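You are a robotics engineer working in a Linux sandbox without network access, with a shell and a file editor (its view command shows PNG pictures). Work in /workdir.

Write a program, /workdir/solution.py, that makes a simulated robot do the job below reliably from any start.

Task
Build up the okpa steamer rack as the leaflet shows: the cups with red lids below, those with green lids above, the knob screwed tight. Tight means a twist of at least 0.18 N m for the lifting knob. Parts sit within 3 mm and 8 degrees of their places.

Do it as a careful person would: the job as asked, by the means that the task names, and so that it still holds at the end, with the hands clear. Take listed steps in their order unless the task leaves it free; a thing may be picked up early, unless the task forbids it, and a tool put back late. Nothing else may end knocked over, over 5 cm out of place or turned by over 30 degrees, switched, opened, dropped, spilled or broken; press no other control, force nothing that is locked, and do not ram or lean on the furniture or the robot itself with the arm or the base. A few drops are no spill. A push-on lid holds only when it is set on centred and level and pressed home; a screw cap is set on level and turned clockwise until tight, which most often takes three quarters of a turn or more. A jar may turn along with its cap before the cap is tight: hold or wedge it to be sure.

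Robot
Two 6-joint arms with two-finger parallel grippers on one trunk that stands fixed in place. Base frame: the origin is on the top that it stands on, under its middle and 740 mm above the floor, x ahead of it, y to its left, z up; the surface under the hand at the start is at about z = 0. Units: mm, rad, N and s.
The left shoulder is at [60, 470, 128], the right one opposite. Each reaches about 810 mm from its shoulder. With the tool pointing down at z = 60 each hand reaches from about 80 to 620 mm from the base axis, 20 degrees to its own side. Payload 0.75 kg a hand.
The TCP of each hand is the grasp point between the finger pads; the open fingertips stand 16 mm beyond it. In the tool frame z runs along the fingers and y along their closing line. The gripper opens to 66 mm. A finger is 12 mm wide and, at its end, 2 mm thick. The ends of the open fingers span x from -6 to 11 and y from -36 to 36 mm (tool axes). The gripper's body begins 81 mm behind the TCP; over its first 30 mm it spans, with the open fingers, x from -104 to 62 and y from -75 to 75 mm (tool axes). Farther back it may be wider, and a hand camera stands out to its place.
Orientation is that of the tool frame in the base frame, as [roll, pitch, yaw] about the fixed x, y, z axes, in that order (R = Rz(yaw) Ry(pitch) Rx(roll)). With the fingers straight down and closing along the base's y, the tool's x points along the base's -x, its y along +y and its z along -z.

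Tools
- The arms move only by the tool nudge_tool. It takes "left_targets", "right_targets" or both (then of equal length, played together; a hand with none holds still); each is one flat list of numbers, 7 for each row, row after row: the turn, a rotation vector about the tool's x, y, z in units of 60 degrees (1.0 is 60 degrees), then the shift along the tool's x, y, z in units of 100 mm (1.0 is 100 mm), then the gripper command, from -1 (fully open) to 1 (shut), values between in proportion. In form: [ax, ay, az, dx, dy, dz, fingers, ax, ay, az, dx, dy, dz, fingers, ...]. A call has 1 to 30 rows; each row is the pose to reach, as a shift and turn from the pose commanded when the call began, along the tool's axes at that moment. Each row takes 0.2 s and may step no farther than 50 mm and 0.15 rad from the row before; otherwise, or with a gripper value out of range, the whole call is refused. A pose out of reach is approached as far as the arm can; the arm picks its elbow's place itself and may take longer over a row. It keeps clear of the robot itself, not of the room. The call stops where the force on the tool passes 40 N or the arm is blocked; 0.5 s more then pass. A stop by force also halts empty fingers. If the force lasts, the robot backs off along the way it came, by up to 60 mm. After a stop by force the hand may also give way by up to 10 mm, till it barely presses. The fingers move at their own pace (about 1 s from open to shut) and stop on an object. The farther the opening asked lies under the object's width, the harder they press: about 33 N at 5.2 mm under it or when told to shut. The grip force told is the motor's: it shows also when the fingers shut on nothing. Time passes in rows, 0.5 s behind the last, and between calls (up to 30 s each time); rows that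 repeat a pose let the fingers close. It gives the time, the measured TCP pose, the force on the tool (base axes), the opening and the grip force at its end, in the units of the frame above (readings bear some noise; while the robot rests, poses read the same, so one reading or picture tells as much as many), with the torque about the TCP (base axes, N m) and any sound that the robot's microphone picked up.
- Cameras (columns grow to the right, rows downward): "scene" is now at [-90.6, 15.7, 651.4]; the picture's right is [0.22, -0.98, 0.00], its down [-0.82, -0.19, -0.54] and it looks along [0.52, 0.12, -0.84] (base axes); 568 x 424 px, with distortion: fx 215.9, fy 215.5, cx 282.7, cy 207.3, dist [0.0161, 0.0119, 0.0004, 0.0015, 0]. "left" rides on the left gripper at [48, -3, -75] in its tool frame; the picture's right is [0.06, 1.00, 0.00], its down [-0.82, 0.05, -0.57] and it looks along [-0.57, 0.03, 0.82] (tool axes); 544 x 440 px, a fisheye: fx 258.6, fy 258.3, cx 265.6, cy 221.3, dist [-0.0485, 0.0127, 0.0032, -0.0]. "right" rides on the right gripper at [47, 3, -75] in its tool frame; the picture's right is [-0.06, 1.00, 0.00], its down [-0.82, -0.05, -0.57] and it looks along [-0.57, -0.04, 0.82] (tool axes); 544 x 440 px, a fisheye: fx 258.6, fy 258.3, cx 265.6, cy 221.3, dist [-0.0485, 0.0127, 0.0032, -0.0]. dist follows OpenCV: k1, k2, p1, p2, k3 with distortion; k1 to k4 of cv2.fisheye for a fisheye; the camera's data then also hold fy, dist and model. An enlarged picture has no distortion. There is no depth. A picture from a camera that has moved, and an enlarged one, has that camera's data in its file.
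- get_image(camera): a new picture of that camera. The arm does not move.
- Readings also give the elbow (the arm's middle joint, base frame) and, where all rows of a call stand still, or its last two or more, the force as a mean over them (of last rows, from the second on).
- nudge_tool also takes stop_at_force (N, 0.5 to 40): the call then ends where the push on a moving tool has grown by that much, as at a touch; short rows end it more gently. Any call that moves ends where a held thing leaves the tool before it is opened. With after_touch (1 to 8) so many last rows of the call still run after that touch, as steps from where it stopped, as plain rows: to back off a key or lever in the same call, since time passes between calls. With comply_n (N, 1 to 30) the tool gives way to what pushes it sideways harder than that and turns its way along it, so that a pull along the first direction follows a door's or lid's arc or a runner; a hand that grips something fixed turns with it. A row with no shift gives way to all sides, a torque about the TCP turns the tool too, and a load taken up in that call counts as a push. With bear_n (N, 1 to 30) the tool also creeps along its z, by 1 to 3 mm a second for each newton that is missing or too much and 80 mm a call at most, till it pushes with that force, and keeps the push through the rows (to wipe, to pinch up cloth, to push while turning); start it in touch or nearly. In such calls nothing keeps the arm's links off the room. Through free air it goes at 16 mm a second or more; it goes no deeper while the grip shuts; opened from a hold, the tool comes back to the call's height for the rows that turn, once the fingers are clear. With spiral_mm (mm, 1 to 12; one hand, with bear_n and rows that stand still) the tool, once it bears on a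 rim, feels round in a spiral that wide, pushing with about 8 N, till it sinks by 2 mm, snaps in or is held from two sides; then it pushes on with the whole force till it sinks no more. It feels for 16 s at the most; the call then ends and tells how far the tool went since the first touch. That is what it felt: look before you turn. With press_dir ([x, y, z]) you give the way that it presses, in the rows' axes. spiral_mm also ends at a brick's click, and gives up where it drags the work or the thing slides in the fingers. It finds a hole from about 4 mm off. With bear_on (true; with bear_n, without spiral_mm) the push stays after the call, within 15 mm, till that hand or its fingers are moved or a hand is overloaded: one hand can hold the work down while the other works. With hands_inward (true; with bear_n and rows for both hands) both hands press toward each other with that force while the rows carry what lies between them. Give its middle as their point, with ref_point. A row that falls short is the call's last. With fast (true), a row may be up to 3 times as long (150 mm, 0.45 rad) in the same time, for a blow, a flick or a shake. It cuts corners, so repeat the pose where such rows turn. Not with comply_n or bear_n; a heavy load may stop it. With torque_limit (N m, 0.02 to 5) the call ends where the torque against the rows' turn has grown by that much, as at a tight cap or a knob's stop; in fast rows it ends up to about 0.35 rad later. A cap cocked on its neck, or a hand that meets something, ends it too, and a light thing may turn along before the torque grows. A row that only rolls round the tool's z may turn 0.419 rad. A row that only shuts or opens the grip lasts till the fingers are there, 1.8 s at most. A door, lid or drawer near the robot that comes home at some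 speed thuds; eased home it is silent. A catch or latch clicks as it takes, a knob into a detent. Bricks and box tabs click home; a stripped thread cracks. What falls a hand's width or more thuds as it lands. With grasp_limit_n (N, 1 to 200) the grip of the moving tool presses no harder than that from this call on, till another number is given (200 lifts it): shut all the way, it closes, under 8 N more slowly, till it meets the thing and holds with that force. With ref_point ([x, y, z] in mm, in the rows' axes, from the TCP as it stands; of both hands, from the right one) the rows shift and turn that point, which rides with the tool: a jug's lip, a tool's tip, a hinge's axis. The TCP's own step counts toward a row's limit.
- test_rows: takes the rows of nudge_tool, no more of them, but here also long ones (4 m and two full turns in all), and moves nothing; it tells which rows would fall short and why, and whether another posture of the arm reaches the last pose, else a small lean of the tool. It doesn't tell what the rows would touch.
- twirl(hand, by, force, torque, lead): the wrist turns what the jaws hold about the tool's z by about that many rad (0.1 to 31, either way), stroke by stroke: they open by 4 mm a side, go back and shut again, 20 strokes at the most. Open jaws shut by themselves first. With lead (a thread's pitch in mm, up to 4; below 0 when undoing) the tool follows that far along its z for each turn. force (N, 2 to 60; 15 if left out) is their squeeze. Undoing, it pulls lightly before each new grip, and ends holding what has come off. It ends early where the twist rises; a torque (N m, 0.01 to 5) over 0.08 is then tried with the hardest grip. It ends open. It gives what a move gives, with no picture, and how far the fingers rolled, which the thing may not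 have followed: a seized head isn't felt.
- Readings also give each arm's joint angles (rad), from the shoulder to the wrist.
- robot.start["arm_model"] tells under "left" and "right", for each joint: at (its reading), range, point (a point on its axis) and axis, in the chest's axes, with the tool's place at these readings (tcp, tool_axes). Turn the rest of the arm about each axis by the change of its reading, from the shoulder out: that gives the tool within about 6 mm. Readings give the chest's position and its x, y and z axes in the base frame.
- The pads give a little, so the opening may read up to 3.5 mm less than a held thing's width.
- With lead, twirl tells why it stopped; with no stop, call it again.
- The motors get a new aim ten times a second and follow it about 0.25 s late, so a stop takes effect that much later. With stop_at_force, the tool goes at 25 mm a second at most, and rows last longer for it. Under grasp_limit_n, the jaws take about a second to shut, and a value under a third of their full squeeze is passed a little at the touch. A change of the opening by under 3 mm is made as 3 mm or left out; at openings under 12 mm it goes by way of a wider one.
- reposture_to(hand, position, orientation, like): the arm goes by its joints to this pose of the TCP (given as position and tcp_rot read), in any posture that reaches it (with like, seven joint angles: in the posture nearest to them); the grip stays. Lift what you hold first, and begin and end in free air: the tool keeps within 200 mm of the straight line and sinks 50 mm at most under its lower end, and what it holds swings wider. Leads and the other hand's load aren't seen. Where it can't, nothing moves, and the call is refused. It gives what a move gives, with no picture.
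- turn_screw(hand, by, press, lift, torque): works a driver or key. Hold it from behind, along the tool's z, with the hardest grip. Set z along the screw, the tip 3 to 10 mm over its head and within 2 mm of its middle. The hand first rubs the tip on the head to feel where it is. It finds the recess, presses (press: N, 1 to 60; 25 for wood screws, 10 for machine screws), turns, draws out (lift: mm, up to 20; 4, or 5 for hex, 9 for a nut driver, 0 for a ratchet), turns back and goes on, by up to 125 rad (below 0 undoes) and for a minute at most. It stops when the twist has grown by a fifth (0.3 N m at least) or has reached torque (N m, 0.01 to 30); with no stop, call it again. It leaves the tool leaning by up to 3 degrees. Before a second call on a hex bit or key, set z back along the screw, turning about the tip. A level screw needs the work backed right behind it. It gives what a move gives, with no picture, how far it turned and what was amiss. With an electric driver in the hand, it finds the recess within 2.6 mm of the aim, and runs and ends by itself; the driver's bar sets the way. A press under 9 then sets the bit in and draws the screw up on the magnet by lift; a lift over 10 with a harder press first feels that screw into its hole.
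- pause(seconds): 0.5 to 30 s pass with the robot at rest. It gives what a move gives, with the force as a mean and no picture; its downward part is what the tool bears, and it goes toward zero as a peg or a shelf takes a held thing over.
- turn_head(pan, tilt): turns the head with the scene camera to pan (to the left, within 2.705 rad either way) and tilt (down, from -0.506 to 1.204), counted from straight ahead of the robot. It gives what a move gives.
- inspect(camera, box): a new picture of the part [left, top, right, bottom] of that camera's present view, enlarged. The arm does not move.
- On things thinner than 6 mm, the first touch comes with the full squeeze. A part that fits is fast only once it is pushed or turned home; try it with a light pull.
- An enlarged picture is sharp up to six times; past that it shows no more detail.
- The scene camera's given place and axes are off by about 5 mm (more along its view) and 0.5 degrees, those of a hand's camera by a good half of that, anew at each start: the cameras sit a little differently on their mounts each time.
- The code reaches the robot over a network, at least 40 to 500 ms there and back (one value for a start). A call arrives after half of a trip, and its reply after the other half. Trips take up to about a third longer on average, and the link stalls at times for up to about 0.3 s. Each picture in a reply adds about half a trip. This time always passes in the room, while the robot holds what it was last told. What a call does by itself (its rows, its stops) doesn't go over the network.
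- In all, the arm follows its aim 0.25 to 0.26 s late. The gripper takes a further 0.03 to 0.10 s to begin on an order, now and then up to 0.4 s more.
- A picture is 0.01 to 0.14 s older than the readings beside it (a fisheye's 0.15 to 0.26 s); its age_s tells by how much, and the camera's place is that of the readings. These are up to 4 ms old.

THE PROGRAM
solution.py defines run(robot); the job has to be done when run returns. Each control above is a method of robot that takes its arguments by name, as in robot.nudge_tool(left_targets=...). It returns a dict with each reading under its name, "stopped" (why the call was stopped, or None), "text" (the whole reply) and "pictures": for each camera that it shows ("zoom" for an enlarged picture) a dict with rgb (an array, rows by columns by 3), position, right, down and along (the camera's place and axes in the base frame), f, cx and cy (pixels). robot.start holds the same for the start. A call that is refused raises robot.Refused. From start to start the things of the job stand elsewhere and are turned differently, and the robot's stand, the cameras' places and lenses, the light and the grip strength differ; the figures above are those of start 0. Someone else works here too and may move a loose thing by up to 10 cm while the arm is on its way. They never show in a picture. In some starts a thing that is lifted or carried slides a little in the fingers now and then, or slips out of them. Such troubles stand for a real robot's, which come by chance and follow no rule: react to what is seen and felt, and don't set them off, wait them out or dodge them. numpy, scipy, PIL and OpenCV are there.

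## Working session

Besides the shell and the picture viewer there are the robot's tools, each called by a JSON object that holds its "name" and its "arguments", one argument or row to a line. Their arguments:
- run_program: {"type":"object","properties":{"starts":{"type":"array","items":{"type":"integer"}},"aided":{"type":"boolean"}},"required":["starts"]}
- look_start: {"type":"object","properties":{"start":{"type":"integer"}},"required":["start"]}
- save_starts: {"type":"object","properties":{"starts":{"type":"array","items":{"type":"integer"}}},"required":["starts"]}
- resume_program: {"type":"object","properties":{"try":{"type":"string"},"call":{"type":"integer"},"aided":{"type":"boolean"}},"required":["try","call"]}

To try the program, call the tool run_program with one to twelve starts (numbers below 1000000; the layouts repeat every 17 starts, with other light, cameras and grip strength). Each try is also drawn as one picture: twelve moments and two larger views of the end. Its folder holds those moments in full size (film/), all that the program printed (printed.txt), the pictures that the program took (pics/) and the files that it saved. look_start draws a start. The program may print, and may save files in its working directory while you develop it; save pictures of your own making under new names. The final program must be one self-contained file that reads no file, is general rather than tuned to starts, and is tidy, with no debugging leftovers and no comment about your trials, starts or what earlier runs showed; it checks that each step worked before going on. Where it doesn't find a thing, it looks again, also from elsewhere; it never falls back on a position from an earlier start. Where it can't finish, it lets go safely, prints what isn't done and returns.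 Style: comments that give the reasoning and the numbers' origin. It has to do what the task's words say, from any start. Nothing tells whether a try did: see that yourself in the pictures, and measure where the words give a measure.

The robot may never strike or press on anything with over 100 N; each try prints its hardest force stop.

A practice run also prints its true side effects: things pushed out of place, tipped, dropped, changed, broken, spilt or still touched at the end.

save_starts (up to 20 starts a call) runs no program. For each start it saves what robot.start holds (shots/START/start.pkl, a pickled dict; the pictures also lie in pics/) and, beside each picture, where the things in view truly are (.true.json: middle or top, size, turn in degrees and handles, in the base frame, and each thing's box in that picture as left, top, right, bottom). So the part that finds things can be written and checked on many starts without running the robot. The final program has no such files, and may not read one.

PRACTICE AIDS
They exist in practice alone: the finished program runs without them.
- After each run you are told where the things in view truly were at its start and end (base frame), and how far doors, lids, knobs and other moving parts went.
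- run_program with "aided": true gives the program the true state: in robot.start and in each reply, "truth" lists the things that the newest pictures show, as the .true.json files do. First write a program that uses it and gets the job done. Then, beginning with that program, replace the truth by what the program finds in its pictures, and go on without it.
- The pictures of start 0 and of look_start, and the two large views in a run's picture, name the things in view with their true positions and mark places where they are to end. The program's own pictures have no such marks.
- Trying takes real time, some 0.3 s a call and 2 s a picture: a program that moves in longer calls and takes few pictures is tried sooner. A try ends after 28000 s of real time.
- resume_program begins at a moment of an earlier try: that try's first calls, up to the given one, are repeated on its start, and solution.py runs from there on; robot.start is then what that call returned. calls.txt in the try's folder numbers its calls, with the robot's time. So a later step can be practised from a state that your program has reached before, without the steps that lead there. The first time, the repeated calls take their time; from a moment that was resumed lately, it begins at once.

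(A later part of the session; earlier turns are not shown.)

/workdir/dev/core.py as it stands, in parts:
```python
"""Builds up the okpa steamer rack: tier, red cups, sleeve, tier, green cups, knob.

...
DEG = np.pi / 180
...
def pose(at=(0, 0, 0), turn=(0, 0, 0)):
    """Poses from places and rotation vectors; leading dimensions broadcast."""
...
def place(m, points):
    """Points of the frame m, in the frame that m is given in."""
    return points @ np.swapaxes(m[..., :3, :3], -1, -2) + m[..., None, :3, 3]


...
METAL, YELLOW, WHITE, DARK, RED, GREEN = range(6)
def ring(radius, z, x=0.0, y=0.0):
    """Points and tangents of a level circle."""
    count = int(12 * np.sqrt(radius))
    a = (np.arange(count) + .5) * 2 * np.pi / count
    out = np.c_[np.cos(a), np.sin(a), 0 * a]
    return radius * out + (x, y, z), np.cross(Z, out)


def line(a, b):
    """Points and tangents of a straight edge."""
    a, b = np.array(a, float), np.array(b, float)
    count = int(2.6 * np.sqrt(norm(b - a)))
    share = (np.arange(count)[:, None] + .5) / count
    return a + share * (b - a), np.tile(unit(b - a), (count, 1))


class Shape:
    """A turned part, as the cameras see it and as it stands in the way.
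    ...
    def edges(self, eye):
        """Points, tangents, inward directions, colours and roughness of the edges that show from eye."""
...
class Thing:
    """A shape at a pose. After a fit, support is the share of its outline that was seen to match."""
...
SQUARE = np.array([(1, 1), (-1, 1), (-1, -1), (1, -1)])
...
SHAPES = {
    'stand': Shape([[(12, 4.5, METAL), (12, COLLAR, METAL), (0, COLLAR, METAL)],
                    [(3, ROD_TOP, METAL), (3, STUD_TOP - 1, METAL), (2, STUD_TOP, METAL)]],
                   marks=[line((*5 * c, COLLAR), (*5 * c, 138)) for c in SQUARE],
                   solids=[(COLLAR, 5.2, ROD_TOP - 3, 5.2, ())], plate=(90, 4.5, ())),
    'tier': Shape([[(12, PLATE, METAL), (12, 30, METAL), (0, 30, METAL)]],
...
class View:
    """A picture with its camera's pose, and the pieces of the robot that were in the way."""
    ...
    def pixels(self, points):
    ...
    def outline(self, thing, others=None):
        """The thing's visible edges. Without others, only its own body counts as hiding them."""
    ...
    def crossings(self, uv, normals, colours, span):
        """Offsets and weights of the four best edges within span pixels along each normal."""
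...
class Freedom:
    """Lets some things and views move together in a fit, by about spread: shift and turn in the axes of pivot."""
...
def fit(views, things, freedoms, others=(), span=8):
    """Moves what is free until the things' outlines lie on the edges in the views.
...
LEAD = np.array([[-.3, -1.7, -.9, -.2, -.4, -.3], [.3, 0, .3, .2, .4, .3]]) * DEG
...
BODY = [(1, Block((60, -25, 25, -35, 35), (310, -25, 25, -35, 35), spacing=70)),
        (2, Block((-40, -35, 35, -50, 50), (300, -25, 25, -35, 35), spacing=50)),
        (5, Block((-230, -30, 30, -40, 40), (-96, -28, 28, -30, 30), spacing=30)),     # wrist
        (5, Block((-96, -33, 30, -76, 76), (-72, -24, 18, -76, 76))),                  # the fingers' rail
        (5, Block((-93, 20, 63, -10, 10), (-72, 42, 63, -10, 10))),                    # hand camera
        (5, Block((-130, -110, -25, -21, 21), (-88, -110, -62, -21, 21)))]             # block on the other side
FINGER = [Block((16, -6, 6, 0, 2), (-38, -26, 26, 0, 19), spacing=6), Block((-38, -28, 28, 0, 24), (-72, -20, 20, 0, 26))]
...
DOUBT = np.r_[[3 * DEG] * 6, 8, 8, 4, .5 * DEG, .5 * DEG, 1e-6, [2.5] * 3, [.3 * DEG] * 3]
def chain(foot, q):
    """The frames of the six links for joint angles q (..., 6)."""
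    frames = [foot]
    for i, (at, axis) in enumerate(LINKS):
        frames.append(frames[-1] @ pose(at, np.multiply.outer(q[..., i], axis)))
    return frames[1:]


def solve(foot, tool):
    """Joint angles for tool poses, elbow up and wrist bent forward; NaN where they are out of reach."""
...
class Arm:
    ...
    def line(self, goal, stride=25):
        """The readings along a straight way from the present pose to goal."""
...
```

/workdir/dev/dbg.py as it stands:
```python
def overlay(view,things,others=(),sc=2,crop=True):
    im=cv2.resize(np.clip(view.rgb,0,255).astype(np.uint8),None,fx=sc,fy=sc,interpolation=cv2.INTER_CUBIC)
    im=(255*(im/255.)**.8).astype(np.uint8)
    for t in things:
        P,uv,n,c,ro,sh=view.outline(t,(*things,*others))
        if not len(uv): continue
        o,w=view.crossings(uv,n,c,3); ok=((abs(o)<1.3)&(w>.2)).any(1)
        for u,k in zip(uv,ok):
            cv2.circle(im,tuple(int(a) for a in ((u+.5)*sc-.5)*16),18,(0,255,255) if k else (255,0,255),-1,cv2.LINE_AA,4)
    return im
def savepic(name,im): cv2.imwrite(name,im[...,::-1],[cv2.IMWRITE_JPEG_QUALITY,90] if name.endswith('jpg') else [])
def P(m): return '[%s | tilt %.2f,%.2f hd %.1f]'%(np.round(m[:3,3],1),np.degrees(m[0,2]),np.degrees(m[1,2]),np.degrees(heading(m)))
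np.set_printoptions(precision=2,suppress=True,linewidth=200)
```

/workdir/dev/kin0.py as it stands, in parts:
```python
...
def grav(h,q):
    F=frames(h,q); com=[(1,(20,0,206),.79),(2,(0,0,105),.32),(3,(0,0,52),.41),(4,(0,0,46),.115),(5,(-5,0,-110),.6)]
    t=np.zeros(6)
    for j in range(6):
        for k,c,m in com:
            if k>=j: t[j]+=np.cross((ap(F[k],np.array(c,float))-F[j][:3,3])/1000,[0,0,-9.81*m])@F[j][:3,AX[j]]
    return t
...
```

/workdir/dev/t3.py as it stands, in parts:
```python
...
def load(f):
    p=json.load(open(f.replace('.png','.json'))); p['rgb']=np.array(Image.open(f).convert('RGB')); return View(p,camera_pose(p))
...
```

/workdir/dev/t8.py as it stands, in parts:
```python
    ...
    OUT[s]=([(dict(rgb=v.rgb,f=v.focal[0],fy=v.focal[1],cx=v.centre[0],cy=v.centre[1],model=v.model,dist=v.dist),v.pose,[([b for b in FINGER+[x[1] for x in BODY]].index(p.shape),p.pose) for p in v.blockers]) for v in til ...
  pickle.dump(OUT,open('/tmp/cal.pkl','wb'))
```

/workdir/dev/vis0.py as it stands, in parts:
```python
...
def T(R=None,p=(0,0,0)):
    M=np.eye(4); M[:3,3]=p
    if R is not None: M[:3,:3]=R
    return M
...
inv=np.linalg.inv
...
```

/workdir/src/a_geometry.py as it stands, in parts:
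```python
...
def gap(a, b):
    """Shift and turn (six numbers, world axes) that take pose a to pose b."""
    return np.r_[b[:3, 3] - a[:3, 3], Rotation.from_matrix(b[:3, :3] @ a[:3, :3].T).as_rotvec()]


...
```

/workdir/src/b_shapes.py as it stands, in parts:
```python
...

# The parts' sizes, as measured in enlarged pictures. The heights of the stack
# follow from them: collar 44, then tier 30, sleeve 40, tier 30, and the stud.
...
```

```bash
cd /workdir && cat > dev/t9.py <<'E'
from t3 import *
import core
C=pickle.load(open('/tmp/cal.pkl','rb'))
d=dict(c_rb=20.1,c_zb=0.01,c_rs=24.7,c_rband=27.5,c_zs=30.,c_rl=28.,c_zl=41.,c_rt=28.1,c_zt=51.,
 s_R=90.2,s_t=4.5,s_rc=12.2,s_zc=44.,s_s=5.,s_rs=3.,s_zt=159.,t_R=93.5,t_t=3.,t_HR=58.3,t_hr=25.1,t_rh=12.2,t_zh=30.,t_s=5.25,
 v_r=13.,v_b=7.5,v_h=40.,k_r0=16.1,k_r1=17.1,k_r2=15.2,k_h=28.)
def build(d):
    g=type('D',(),d)
    cup=lambda lid:Shape([[(0,g.c_zb,YELLOW),(g.c_rb,g.c_zb,YELLOW),(g.c_rs,g.c_zs,WHITE),(g.c_rband,g.c_zs,WHITE),(g.c_rl,g.c_zl,lid),(g.c_rt,g.c_zt,lid),(g.c_rt-1,g.c_zt+1,lid),(0,g.c_zt+1,lid)]])
    H=[(g.t_HR*np.cos(a),g.t_HR*np.sin(a),g.t_hr) for a in np.array([45,135,225,315])*DEG]
    return {'stand':Shape([[(g.s_rc,g.s_t,METAL),(g.s_rc,g.s_zc,METAL),(0,g.s_zc,METAL)],[(g.s_rs,144,METAL),(g.s_rs,g.s_zt-1,METAL),(g.s_rs-1,g.s_zt,METAL)]],marks=[line((*g.s_s*c,44),(*g.s_s*c,138)) for c in SQUARE],solids=[(44,5.2,141,5.2,())],plate=(g.s_R,g.s_t,())),
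     'tier':Shape([[(g.t_rh,g.t_t,METAL),(g.t_rh,g.t_zh,METAL),(0,g.t_zh,METAL)]],marks=[line((*g.t_s*SQUARE[i-1],g.t_zh),(*g.t_s*SQUARE[i],g.t_zh)) for i in range(4)],plate=(g.t_R,g.t_t,H)),
     'red cup':cup(RED),'green cup':cup(GREEN),
     'sleeve':Shape([[(0,0,METAL),(g.v_r,0,METAL),(g.v_r,g.v_h,METAL),(0,g.v_h,METAL)]],marks=[ring(g.v_b,0),ring(g.v_b,g.v_h)]),
     'knob':Shape([[(0,0,DARK),(g.k_r0,0,DARK),(g.k_r1,4,DARK),(g.k_r1,24,DARK),(g.k_r2,g.k_h,DARK),(0,g.k_h,DARK)]],rough=.6)}
BL=FINGER+[x[1] for x in BODY]
sets=[]
for s in [k for k in C if isinstance(k,int)][:5]:
    sets.append(([View(p,m,[Thing(BL[i],b) for i,b in bl]) for p,m,bl in C[s][0]],[Thing(SHAPES[k],m,k) for k,m in C[s][1]]))
names=list(d)
for it in range(4):
    S=build(d); SP={n:build({**d,n:d[n]+1e-4}) for n in names}; H=np.eye(len(names))*2; g=np.zeros(len(names))
    for views,things in sets:
        for t in things: t.shape=S[t.kind]
        for grp in [views[:8]]+[[v] for v in views[8:]]:
            fit(grp,things,[Freedom(grp,pose(grp[0].pose[:3,3]),[5]*3+[.01]*3)],span=3)
            A=[];r=[];W=[]
            for v in grp:
              for t in things:
                o=v.outline(t,things)
                if len(o.uv)==0: continue
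                eye=place(inv(t.pose),v.pose[:3,3])[0]; E0=t.shape.edges(eye)[0]
                idx=norm(place(t.pose,E0)[None]-o.points[:,None],axis=2).argmin(1)
                pull=np.stack([((v.pixels(o.points+.01*a)-o.uv)*o.normals).sum(1)/.01 for a in(X,Y,Z)],1)
                J=np.zeros((len(idx),len(names)))
                for j,n in enumerate(names):
                    if n[0]!={'stand':'s','tier':'t','sleeve':'v','knob':'k'}.get(t.kind,'c'): continue
                    E1=SP[n][t.kind].edges(eye)[0]
                    if len(E1)==len(E0): J[:,j]=(((E1-E0)[idx]/1e-4)@t.pose[:3,:3].T*pull).sum(1)
                J[abs(J)>30]=0
                of,w=v.crossings(o.uv,o.normals,o.colours,3); bl=np.hypot(.8,o.rough*norm(pull,axis=1))[:,None]
                nr=w*np.exp(-.5*(of/bl)**2); tot=nr.sum(1)
                A.append(np.c_[J,pull,np.cross(o.points-v.pose[:3,3],pull)/300]); r.append((nr*of).sum(1)/(tot+1e-9)); W.append(tot/(tot+.15)/bl[:,0]**2)
            A=np.vstack(A);r=np.concatenate(r);W=np.concatenate(W); N=A.T@(A*W[:,None])+np.diag([0]*len(names)+[.05]*6); b=A.T@(W*r); k=len(names)
            H+=N[:k,:k]-N[:k,k:]@np.linalg.solve(N[k:,k:],N[k:,:k]); g+=b[:k]-N[:k,k:]@np.linalg.solve(N[k:,k:],b[k:])
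    for n,x in zip(names,np.linalg.solve(H,g)): d[n]+=x*1.3
    if it in(1,3): print(' '.join('%s=%.2f'%kv for kv in d.items()))
print(' '.join('%s:%.2f'%kv for kv in zip(names,np.sqrt(np.diag(inv(H))))))
E
time python3 dev/t9.py
```

```text
c_rb=20.11 c_zb=0.66 c_rs=24.93 c_rband=27.50 c_zs=29.53 c_rl=27.73 c_zl=40.77 c_rt=28.07 c_zt=50.55 s_R=89.90 s_t=4.72 s_rc=11.84 s_zc=44.31 s_s=5.00 s_rs=2.87 s_zt=158.17 t_R=93.81 t_t=2.59 t_HR=58.82 t_hr=25.08 t_rh=11.89 t_zh=30.24 t_s=4.84 v_r=13.03 v_b=6.85 v_h=39.81 k_r0=15.74 k_r1=16.63 k_r2=15.22 k_h=26.95
c_rb=20.09 c_zb=0.63 c_rs=24.92 c_rband=27.50 c_zs=29.50 c_rl=27.73 c_zl=40.78 c_rt=28.06 c_zt=50.53 s_R=89.84 s_t=4.83 s_rc=11.84 s_zc=44.32 s_s=5.00 s_rs=2.83 s_zt=157.90 t_R=93.82 t_t=2.56 t_HR=58.82 t_hr=25.08 t_rh=11.89 t_zh=30.22 t_s=4.82 v_r=13.02 v_b=6.85 v_h=39.82 k_r0=15.74 k_r1=16.63 k_r2=15.27 k_h=26.85
c_rb:0.04 c_zb:0.12 c_rs:0.16 c_rband:0.02 c_zs:0.11 c_rl:0.02 c_zl:0.11 c_rt:0.02 c_zt:0.10 s_R:0.02 s_t:0.10 s_rc:0.03 s_zc:0.13 s_s:0.02 s_rs:0.03 s_zt:0.15 t_R:0.02 t_t:0.10 t_HR:0.02 t_hr:0.01 t_rh:0.02 t_zh:0.10 t_s:0.04 v_r:0.03 v_b:0.06 v_h:0.11 k_r0:0.09 k_r1:0.05 k_r2:0.26 k_h:0.32
real	0m54.158s
user	0m55.605s
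sys	0m0.764s
```

```bash
cd /workdir && python3 - <<'E'
s=open('src/b_shapes.py').read()
a=s.index("# The parts' sizes")
s=s[:a]+'''# The parts' sizes, as fitted to their outlines in enlarged pictures.
PLATE, HUB, SLEEVE, COLLAR, STUD_TOP = 2.6, 30.0, 40.0, 44.0, 158.5
ROD_TOP = COLLAR + HUB + SLEEVE + HUB       # where the knob ends up
CUP_SHOULDER = 29.5                         # a cup hangs in its hole by this step
BOARD = 9.0                                 # the wooden boards that parts may stand on
HOLES = [(58.8 * np.cos(a), 58.8 * np.sin(a), 25.1) for a in np.array([45, 135, 225, 315]) * DEG]
SQUARE = np.array([(1, 1), (-1, 1), (-1, -1), (1, -1)])


def cup_shape(lid):
    return Shape([[(0, .5, YELLOW), (20.1, .5, YELLOW), (24.9, CUP_SHOULDER, WHITE), (27.5, CUP_SHOULDER, WHITE),
                   (27.75, 40.8, lid), (28.05, 50.5, lid), (27.05, 51.5, lid), (0, 51.5, lid)]])


SHAPES = {
    'stand': Shape([[(11.85, 4.8, METAL), (11.85, COLLAR, METAL), (0, COLLAR, METAL)],
                    [(2.85, ROD_TOP, METAL), (2.85, STUD_TOP - 1, METAL), (2, STUD_TOP, METAL)]],
                   marks=[line((*5 * c, COLLAR), (*5 * c, 138)) for c in SQUARE],
                   solids=[(COLLAR, 5.2, 141, 5.2, ())], plate=(89.85, 4.8, ())),
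    'tier': Shape([[(11.9, PLATE, METAL), (11.9, HUB, METAL), (0, HUB, METAL)]],
                  marks=[line((*4.9 * SQUARE[i - 1], HUB), (*4.9 * SQUARE[i], HUB)) for i in range(4)],
                  plate=(93.8, PLATE, HOLES)),
    'red cup': cup_shape(RED),
    'green cup': cup_shape(GREEN),
    'sleeve': Shape([[(0, 0, METAL), (13, 0, METAL), (13, SLEEVE, METAL), (0, SLEEVE, METAL)]],
                    marks=[ring(7, 0), ring(7, SLEEVE)]),
    'knob': Shape([[(0, 0, DARK), (15.8, 0, DARK), (16.7, 4, DARK), (16.7, 24, DARK), (15.3, 27.3, DARK), (0, 27.3, DARK)]],
                  rough=.6),      # ten ribs stand out to a radius of 18
}


'''
open('src/b_shapes.py','w').write(s)
E
python3 dev/build.py dev/dbg.py dev/x4.py; python3 dev/t5.py | grep -v ^knob; python3 dev/t8.py > /tmp/t8.txt; cat > dev/t10.py <<'E'
from t3 import *
import kin0
C=pickle.load(open('/tmp/cal.pkl','rb'))
S=[k for k in C if not isinstance(k,int)]
def model(n,mount,q,cmd,x,opt):
    foot=pose((60,470 if n=='left' else -470,128))@pose(x[6:9],x[9:12]); dq=x[:6].copy()
    if 'sag' in opt: dq+=x[18:24]*kin0.grav(n,q)
    if 'back' in opt: dq+=x[24:30]*np.sign(cmd-q-LEAD.mean(0))
    if 'ecc' in opt: dq+=x[30:36]*np.sin(q)+x[36:42]*np.cos(q)
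    return chain(foot,q+dq)[-1]@pose(x[12:15],x[15:18])@mount
sg=np.r_[DOUBT,np.array([0,.2,.3,1,1,0])*DEG+1e-9,[.15*DEG]*6,[.5*DEG]*12]
U=np.diag([.4]*3+[.06*DEG]*3)**2
for opt in ([],['sag'],['back'],['ecc'],['sag','back']):
    cost=[];XS=[];TE=[]
    for k in S:
        mount,V,e=C[k]; Ws=[inv(np.linalg.cholesky(cov+U)) for q,c,m,cov in V]
        f=lambda z:np.concatenate([z]+[W@gap(model(k[1],mount,q,c,z*sg,opt),m) for (q,c,m,cov),W in zip(V,Ws)])
        z=np.r_[e/DOUBT,np.zeros(24)]
        r0=f(z); J=np.array([(f(z+1e-4*d)-r0)/1e-4 for d in np.eye(len(z))]).T; dz=np.linalg.lstsq(J,-r0,rcond=None)[0]; r=r0+J@dz
        cost.append((r@r,np.linalg.slogdet(J.T@J)[1])); XS.append((z+dz)*sg)
    XS=np.array(XS); cost=np.array(cost); print(opt,'chi',np.round(cost[:,0]).astype(int),'evidence',cost.sum().round())
    if 'sag' in opt: print('   sag',XS[:,18:24].mean(0)/DEG,XS[:,18:24].std(0)/DEG)
    if 'back' in opt: print('   back',XS[:,24:30].mean(0)/DEG,XS[:,24:30].std(0)/DEG)
E
python3 dev/t10.py; grep -A0 dq /tmp/t8.txt | cut -c1-200 | sed 's/.*mount/mount/'
```

```text
start 20 level [-0.16 -0.48  0.  ] ti 9.8/0.4 ti 9.3/0.3 st -2.5/0.4 re 0.6/0.5 re 8.9/0.4 re 0.1/0.7 re 10.2/0.6 gr 0.6/0.8 gr 9.2/0.4 gr 1.4/0.7 gr 1.4/75.5 kn 6.3/0.4 sl -5.6/76.6
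   off [ 9.19 -3.58] 0.10595571443321097 res [  0.8   1.3   1.5   0.5   0.7   0.4   0.8   0.9   0.1   1.3   1.6   2.2 368.1]
start 21 level [ 0.57 -0.15  0.  ] ti 9.7/0.3 ti 9.3/0.2 st -0.7/0.2 re 9.3/0.4 re 0.5/0.7 re -0.2/0.8 re 0.7/0.6 gr 9.7/0.8 gr 9.7/1.1 gr 0.5/75.5 gr 1.8/15.9 kn 7.0/0.5 sl 6.1/0.8
   off [0.26 9.12] 0.3137556818775745 res [0.8 1.6 0.8 1.2 1.1 1.  0.1 1.6 0.4 1.3 1.1 1.8 5.4]
start 25 level [0.19 0.17 0.  ] ti 8.4/0.1 ti 1.3/5.3 st -2.3/0.2 re 8.9/0.4 re 10.3/0.2 re 10.9/0.4 re 0.3/0.7 gr 1.9/0.4 gr 10.1/0.6 gr 8.9/0.9 gr -0.1/75.2 kn 3.2/0.3 sl 1.9/0.4
   off [ 1.34 -0.84] -0.170153373317413 res [0.8 1.1 2.6 0.7 0.8 1.9 0.9 1.1 1.1 1.2 0.7 2.9 1.9]
start 29 level [ 0.17 -0.05  0.  ] ti 8.4/0.1 ti 9.6/0.2 st -1.4/0.2 re 9.2/0.7 re 1.0/0.5 re 0.7/0.4 re 0.9/75.4 gr 10.0/0.5 gr 2.1/0.3 gr 9.2/0.5 gr 8.9/1.0 kn 6.7/0.2 sl 9.3/0.4
   off [ 5.21 -2.17] -0.38570485292695716 res [1.7 1.2 1.6 0.9 1.  1.3 1.1 1.9 1.4 1.3 0.6 6.5 1.2]
start 30 level [-0.4 -0.9  0. ] ti 10.0/0.6 ti 9.6/0.7 st -2.2/0.5 re 9.7/1.0 re 9.5/1.1 re -0.9/76.4 re 0.2/75.4 gr 0.2/1.2 gr -0.0/76.0 gr 11.4/0.8 gr 0.6/75.9 kn 12.3/0.9 sl 6.3/1.0
   off [13.62 -1.91] -0.10923810841088277 res [1.  0.9 1.9 0.4 0.9 2.3 0.4 0.9 0.7 0.9 2.2 1.4 4.1]
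start 31 level [0.13 0.18 0.  ] ti 9.3/0.1 ti 8.6/0.1 st 0.1/0.2 re -0.4/0.6 re 8.4/0.3 re -0.1/0.4 re 9.3/0.3 gr 9.1/0.3 gr 1.1/0.6 gr 9.9/0.8 gr 8.4/0.7 kn 1.6/0.2 sl -3.7/86.6
   off [-5.74  0.61] -0.18230345705919113 res [1.8 1.  0.5 1.1 0.2 0.8 0.1 0.3 1.  1.3 0.9 2.  2.1]
start 33 level [-0.51  0.36  0.  ] ti 9.1/0.3 ti 7.4/0.1 st 0.5/0.5 re -0.7/0.7 re 0.0/0.5 re 0.4/0.6 re 9.0/0.4 gr 9.5/0.6 gr 8.9/0.8 gr -1.2/4.5 gr 0.5/15.6 kn 4.3/0.5 sl 6.2/0.1
   off [-3.76 -6.72] 0.1663053492240823 res [1.5 0.8 0.4 0.6 0.2 1.  0.7 1.6 1.  1.5 0.5 5.4 1.1]
[] chi [41 38 46 30 60 28 40 65 53 61 24 30 31 39] evidence 1967.0
['sag'] chi [39 28 40 24 54 26 37 58 46 57 22 25 27 32] evidence 2018.0
   sag [ 0.   -0.01  0.09  0.18 -0.51 -0.  ] [0.   0.02 0.12 0.35 0.15 0.  ]
['back'] chi [40 32 37 24 58 24 35 55 50 57 21 27 23 35] evidence 2184.0
   back [ 0.    0.    0.01 -0.01  0.04 -0.01] [0.02 0.03 0.02 0.04 0.02 0.02]
['ecc'] chi [34 30 38 25 50 24 33 57 39 53 21 24 22 30] evidence 2225.0
['sag', 'back'] chi [37 26 34 20 52 23 32 52 41 51 19 24 22 30] evidence 2231.0
   sag [-0.    0.    0.07  0.05 -0.53 -0.  ] [0.   0.02 0.12 0.28 0.17 0.  ]
   back [ 0.   -0.01  0.01 -0.    0.01 -0.01] [0.02 0.03 0.02 0.03 0.03 0.02]
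mount [-0.18  0.66  1.17] [-0.13 -0.06 -0.04] rms [0.64 0.45 0.33] [0.06 0.13 0.06]
--
mount [ 0.7  -1.38  0.01] [-0.35 -0.29  0.02] rms [0.36 0.9  0.41] [0.25 0.11 0.05]
--
mount [-0.08 -0.97 -3.37] [-0.09 -0.11 -0.02] rms [0.71 0.49 0.58] [0.11 0.19 0.05]
--
mount [-1.18 -1.13 -1.45] [-0.08 -0.05 -0.03] rms [1.54 0.77 0.98] [0.18 0.38 0.05]
--
mount [ 1.72  0.51 -5.39] [ 0.02 -0.05  0.02] rms [1.41 0.83 1.09] [0.17 0.31 0.08]
--
mount [-4.63 -0.5   3.43] [0.09 0.11 0.03] rms [0.68 1.21 0.5 ] [0.29 0.11 0.07]
--
mount [-3.16  1.37  0.56] [-0.08  0.08 -0.01] rms [0.77 0.44 0.48] [0.09 0.18 0.06]
--
mount [ 5.77 -1.59 -4.69] [ 0.27  0.09 -0.02] rms [0.88 1.19 0.7 ] [0.24 0.2  0.09]
--
mount [ 1.28  1.23 -3.04] [-0.2  -0.35 -0.03] rms [1.1  0.55 0.35] [0.09 0.2  0.06]
--
mount [ 1.62 -0.22 -0.78] [-0.09  0.07 -0.03] rms [0.97 3.56 2.13] [0.84 0.12 0.2 ]
--
mount [-1.73  1.93  1.09] [ 0.05 -0.11  0.  ] rms [0.64 0.36 0.63] [0.11 0.1  0.1 ]
--
mount [ 2.57 -2.9  -2.21] [-0.29 -0.26  0.01] rms [0.39 0.48 0.28] [0.09 0.09 0.04]
--
mount [-1.57 -0.55  1.38] [-0.07 -0.25 -0.01] rms [0.38 0.46 0.39] [0.09 0.1  0.05]
--
mount [-2.85  0.88  0.4 ] [-0.38  0.19 -0.03] rms [0.76 0.4  0.4 ] [0.1  0.16 0.08]
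```

```bash
cd /workdir && ls . src dev runs && wc -l src/*.py && cat src/a_geometry.py src/b_shapes.py
```

```text
.:
dev
mont.py
pics
runs
shots
solution.py
src
start0

dev:
an1.py
an2.py
an3.py
an4.py
an5.py
an6.py
an7.py
an8.py
an9.py
build.py
col.py
core.py
dbg.py
kin0.py
lay.py
plot.py
t1.py
t10.py
t2.py
t3.py
t4.py
t5.py
t6.py
t7.py
t8.py
t9.py
vis0.py
x1.py
x2.py
x3.py
x4.py
x_base.py

runs:
002_start2
003_start2
004_start11
004_start6
005_start3
006_start20
007_start21
007_start25
007_start29
007_start30
007_start31
007_start33

src:
a_geometry.py
b_shapes.py
c_vision.py
d_arm.py
   86 src/a_geometry.py
  180 src/b_shapes.py
  256 src/c_vision.py
  187 src/d_arm.py
  709 total
"""Builds up the okpa steamer rack: tier, red cups, sleeve, tier, green cups, knob.

The arms are too soft and their readings too far off to work blind, so all
places come from pictures, by fitting the parts' outlines to the edges seen:

1. The scene camera finds the parts. Its frame, levelled to the table, is the world.
2. Each hand looks at those parts from several postures, which calibrates its arm.
3. Each part is measured again before it is gripped, once more in the fingers
   over its place, and a last time after it is let go.

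Units are mm, rad, N and s. A pose is a 4 x 4 matrix. A part's own frame lies
in the middle of its underside, with z up its axis.
"""
import itertools
from collections import namedtuple

import cv2
import numpy as np
from numpy.linalg import inv, norm
from scipy.optimize import least_squares
from scipy.spatial import ConvexHull
from scipy.spatial.transform import Rotation

DEG = np.pi / 180
X, Y, Z = np.eye(3)


class Trouble(Exception):
    """A step did not work; the text says what was seen or felt."""


# ---------------------------------------------------------------- geometry

def pose(at=(0, 0, 0), turn=(0, 0, 0)):
    """Poses from places and rotation vectors; leading dimensions broadcast."""
    at, turn = np.broadcast_arrays(np.asarray(at, float), np.asarray(turn, float))
    m = np.zeros(at.shape[:-1] + (4, 4))
    m[..., :3, :3] = Rotation.from_rotvec(turn.reshape(-1, 3).copy()).as_matrix().reshape(at.shape + (3,))
    m[..., :3, 3] = at
    m[..., 3, 3] = 1
    return m


def about(axis, angle):
    return pose(turn=np.multiply.outer(angle, axis))


def lifted(m, height):
    return pose(height * Z) @ m


def place(m, points):
    """Points of the frame m, in the frame that m is given in."""
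    return points @ np.swapaxes(m[..., :3, :3], -1, -2) + m[..., None, :3, 3]


def gap(a, b):
    """Shift and turn (six numbers, world axes) that take pose a to pose b."""
    return np.r_[b[:3, 3] - a[:3, 3], Rotation.from_matrix(b[:3, :3] @ a[:3, :3].T).as_rotvec()]


def moved(m, step):
    """The inverse of gap: moved(a, gap(a, b)) is b."""
    return pose(m[:3, 3] + step[:3], step[3:]) @ pose(-m[:3, 3]) @ m


def heading(m):
    return np.arctan2(m[1, 0], m[0, 0])


def tilt(m):
    return np.arccos(np.clip(m[2, 2], -1, 1))


def unit(v):
    return v / (norm(v, axis=-1, keepdims=True) + 1e-12)


def wrap(angle, period=2 * np.pi):
    return (angle + period / 2) % period - period / 2


def ramp(value, low, high):
    return np.clip((value - low) / (high - low), 0, 1)


# ------------------------------------------------------------------ shapes

# What lies on the inner side of an edge. The last three tell an outline from the
# shadows and parallel edges near it; the others mirror too much to be relied on.
METAL, YELLOW, WHITE, DARK, RED, GREEN = range(6)


def ring(radius, z, x=0.0, y=0.0):
    """Points and tangents of a level circle."""
    count = int(12 * np.sqrt(radius))
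    a = (np.arange(count) + .5) * 2 * np.pi / count
    out = np.c_[np.cos(a), np.sin(a), 0 * a]
    return radius * out + (x, y, z), np.cross(Z, out)


def line(a, b):
    """Points and tangents of a straight edge."""
    a, b = np.array(a, float), np.array(b, float)
    count = int(2.6 * np.sqrt(norm(b - a)))
    share = (np.arange(count)[:, None] + .5) / count
    return a + share * (b - a), np.tile(unit(b - a), (count, 1))


class Shape:
    """A turned part, as the cameras see it and as it stands in the way.

    profiles: runs of (radius, z, colour of the face that follows), drawn upward.
    marks: further edges. solids: further cones (z0, r0, z1, r1, holes).
    plate: radius, thickness and holes (x, y, radius) of a disc at its foot.
    rough: how far the true outline may stray from this one.
    """

    def __init__(self, profiles, marks=(), solids=(), plate=None, rough=.1):
        self.marks, self.rough = [(p, t, 0 * p) for p, t in marks], rough
        self.faces = [(a, b) for run in profiles for a, b in zip(run, run[1:]) if b[1] > a[1]]
        self.cones = [(a[1], a[0], b[1], b[0], ()) for a, b in self.faces] + list(solids)
        if plate:
            radius, top, holes = plate
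            self.cones.append((0, radius, top, radius, holes))
            for outward, (x, y, r) in [(1, (0, 0, radius))] + [(-1, hole) for hole in holes]:
                points, tangents = ring(r, top, x, y)
                self.marks.append((points, tangents, outward * np.cross(tangents, Z)))
        self.height = max(c[2] for c in self.cones)
        self.radius = max(max(c[1], c[3]) for c in self.cones)
        rims = []
        for run in profiles:
            for before, (r, z, colour), after in zip(run, run[1:], run[2:]):
                points, tangents = ring(r, z)
                out = np.cross(tangents, Z)
                back, on = (unit((v[0] - r) * out + (v[1] - z) * Z) for v in (before, after))
                rims.append((points, tangents, back, on, np.tile([before[2], colour], (len(out), 1))))
        self.rims = [np.concatenate(column) for column in zip(*rims)]
        self.skin = np.vstack([ring(r, z)[0][::3] for z0, r0, z1, r1, _ in self.cones
                               for r, z in ((r0, z0), (r1, z1))])

    def edges(self, eye):
        """Points, tangents, inward directions, colours and roughness of the edges that show from eye."""
        points, tangents, back, on, colours = self.rims
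        facing = np.c_[(np.cross(back, tangents) * (eye - points)).sum(1),
                       (np.cross(tangents, on) * (eye - points)).sum(1)] > 0
        # A crease within one colour is too faint to use, except on metal.
        shows = facing.any(1) & ~(facing.all(1) & (colours[:, 0] == colours[:, 1]) & (colours[:, 0] != METAL))
        seen = np.where(facing, colours, -1)
        inward = np.where(seen[:, :1] >= seen[:, 1:], back, on)
        found = [(points[shows], tangents[shows], inward[shows], seen.max(1)[shows])]
        for (r0, z0, colour), (r1, z1, _) in self.faces:
            grazing = (r0 + (r1 - r0) * (eye[2] - z0) / (z1 - z0)) / (norm(eye[:2]) + 1e-9)
            if z1 - z0 > 3 and abs(grazing) < 1:
                for side in (-1, 1):
                    a = np.arctan2(eye[1], eye[0]) + side * np.arccos(grazing)
                    out = np.array([np.cos(a), np.sin(a), 0])
                    p, t = line(r0 * out + z0 * Z, r1 * out + z1 * Z)
                    found.append((p, t, 0 * p - out, np.full(len(p), colour)))
        found = [(*edge, np.full(len(edge[0]), self.rough)) for edge in found]
        # Where a plate's wall shows, its bevel and its lower edge crowd round the upper one.
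        found += [(p, t, t, np.full(len(p), METAL), self.rough + .7 * ramp((wall * unit(eye - p)).sum(1), 0, .2))
                  for p, t, wall in self.marks]
        return [np.concatenate(column) for column in zip(*found)]

    def hides(self, points, eye):
        """Which points the part hides from eye. It is shrunk by 0.3 mm, so as to keep its own outline."""
        ray = unit(eye - points)
        rise = np.where(abs(ray[:, 2]) < 1e-6, 1e-6, ray[:, 2])
        hidden = np.zeros(len(points), bool)
        for z0, r0, z1, r1, holes in self.cones:
            ends = np.sort((np.array([[z0 + .1], [z1 - .1]]) - points[:, 2]) / rise, axis=0)
            ends = np.clip(ends, .3, norm(eye - points, axis=1))
            slope = (r1 - r0) / (z1 - z0)
            wide, widens = r0 - .3 + slope * (points[:, 2] - z0), slope * rise
            a = (ray[:, :2] ** 2).sum(1) - widens ** 2
            b = (points[:, :2] * ray[:, :2]).sum(1) - wide * widens
            for t in (*ends, np.clip(-b / np.maximum(a, 1e-9), *ends)):
                at = points[:, :2] + t[:, None] * ray[:, :2]
                inside = (ends[1] > ends[0]) & (norm(at, axis=1) < wide + t * widens)
                for x, y, r in holes:
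                    inside &= norm(at - (x, y), axis=1) > r + .3
                hidden |= inside
        return hidden

    def distance(self, points):
        """How far points lie outside the part, holes counted as filled."""
        r, z = np.hypot(points[..., 0], points[..., 1]), points[..., 2]
        least = np.inf
        for z0, r0, z1, r1, _ in self.cones:
            side, end = r - np.interp(z, (z0, z1), (r0, r1)), np.maximum(z0 - z, z - z1)
            outside = np.hypot(np.maximum(side, 0), np.maximum(end, 0))
            least = np.minimum(least, outside + np.minimum(np.maximum(side, end), 0))
        return least


class Block:
    """A convex piece of the robot, given by cross sections (z, x from, x to, y from, y to)."""

    def __init__(self, *sections, spacing=14):
        corners = np.array([[(x0, y0, z), (x0, y1, z), (x1, y1, z), (x1, y0, z)]
                            for z, x0, x1, y0, y1 in sections], float)
        self.planes = np.unique(ConvexHull(corners.reshape(-1, 3)).equations.round(6), axis=0)

        def between(a, b):
            return np.linspace(a, b, int(norm(b - a, axis=-1).max() / spacing) + 2)

        self.skin = np.vstack([between(loop[i - 1], loop[i])[1:] for a, b in zip(corners, corners[1:])
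                               for loop in between(a, b) for i in range(4)])

    def hides(self, points, eye):
        """As Shape.hides, but grown by 1.5 mm, so that the piece's own outline isn't taken for a part's."""
        normals, offsets = self.planes[:, :3], self.planes[:, 3] - 1.5
        at_eye = normals @ eye + offsets
        if at_eye.max() < 10:       # the camera's own housing
            return np.zeros(len(points), bool)
        at_point = points @ normals.T + offsets
        crossing = at_point / (at_point - at_eye + 1e-9)
        enters = np.where(at_eye < at_point, crossing, 0).max(1)
        leaves = np.where(at_eye >= at_point, crossing, 1).min(1)
        return np.maximum(enters, 0) < np.minimum(leaves, 1)


class Thing:
    """A shape at a pose. After a fit, support is the share of its outline that was seen to match."""

    def __init__(self, shape, at, kind=None):
        self.shape, self.pose, self.kind = shape, at, kind
        self.support = self.shown = 0.0

    @property
    def middle(self):
        return self.pose[:3, 3] + self.pose[:3, 2] * self.shape.height / 2


# The parts' sizes, as fitted to their outlines in enlarged pictures.
PLATE, HUB, SLEEVE, COLLAR, STUD_TOP = 2.6, 30.0, 40.0, 44.0, 158.5
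ROD_TOP = COLLAR + HUB + SLEEVE + HUB       # where the knob ends up
CUP_SHOULDER = 29.5                         # a cup hangs in its hole by this step
BOARD = 9.0                                 # the wooden boards that parts may stand on
HOLES = [(58.8 * np.cos(a), 58.8 * np.sin(a), 25.1) for a in np.array([45, 135, 225, 315]) * DEG]
SQUARE = np.array([(1, 1), (-1, 1), (-1, -1), (1, -1)])


def cup_shape(lid):
    return Shape([[(0, .5, YELLOW), (20.1, .5, YELLOW), (24.9, CUP_SHOULDER, WHITE), (27.5, CUP_SHOULDER, WHITE),
                   (27.75, 40.8, lid), (28.05, 50.5, lid), (27.05, 51.5, lid), (0, 51.5, lid)]])


SHAPES = {
    'stand': Shape([[(11.85, 4.8, METAL), (11.85, COLLAR, METAL), (0, COLLAR, METAL)],
                    [(2.85, ROD_TOP, METAL), (2.85, STUD_TOP - 1, METAL), (2, STUD_TOP, METAL)]],
                   marks=[line((*5 * c, COLLAR), (*5 * c, 138)) for c in SQUARE],
                   solids=[(COLLAR, 5.2, 141, 5.2, ())], plate=(89.85, 4.8, ())),
    'tier': Shape([[(11.9, PLATE, METAL), (11.9, HUB, METAL), (0, HUB, METAL)]],
                  marks=[line((*4.9 * SQUARE[i - 1], HUB), (*4.9 * SQUARE[i], HUB)) for i in range(4)],
                  plate=(93.8, PLATE, HOLES)),
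    'red cup': cup_shape(RED),
    'green cup': cup_shape(GREEN),
    'sleeve': Shape([[(0, 0, METAL), (13, 0, METAL), (13, SLEEVE, METAL), (0, SLEEVE, METAL)]],
                    marks=[ring(7, 0), ring(7, SLEEVE)]),
    'knob': Shape([[(0, 0, DARK), (15.8, 0, DARK), (16.7, 4, DARK), (16.7, 24, DARK), (15.3, 27.3, DARK), (0, 27.3, DARK)]],
                  rough=.6),      # ten ribs stand out to a radius of 18
}
```

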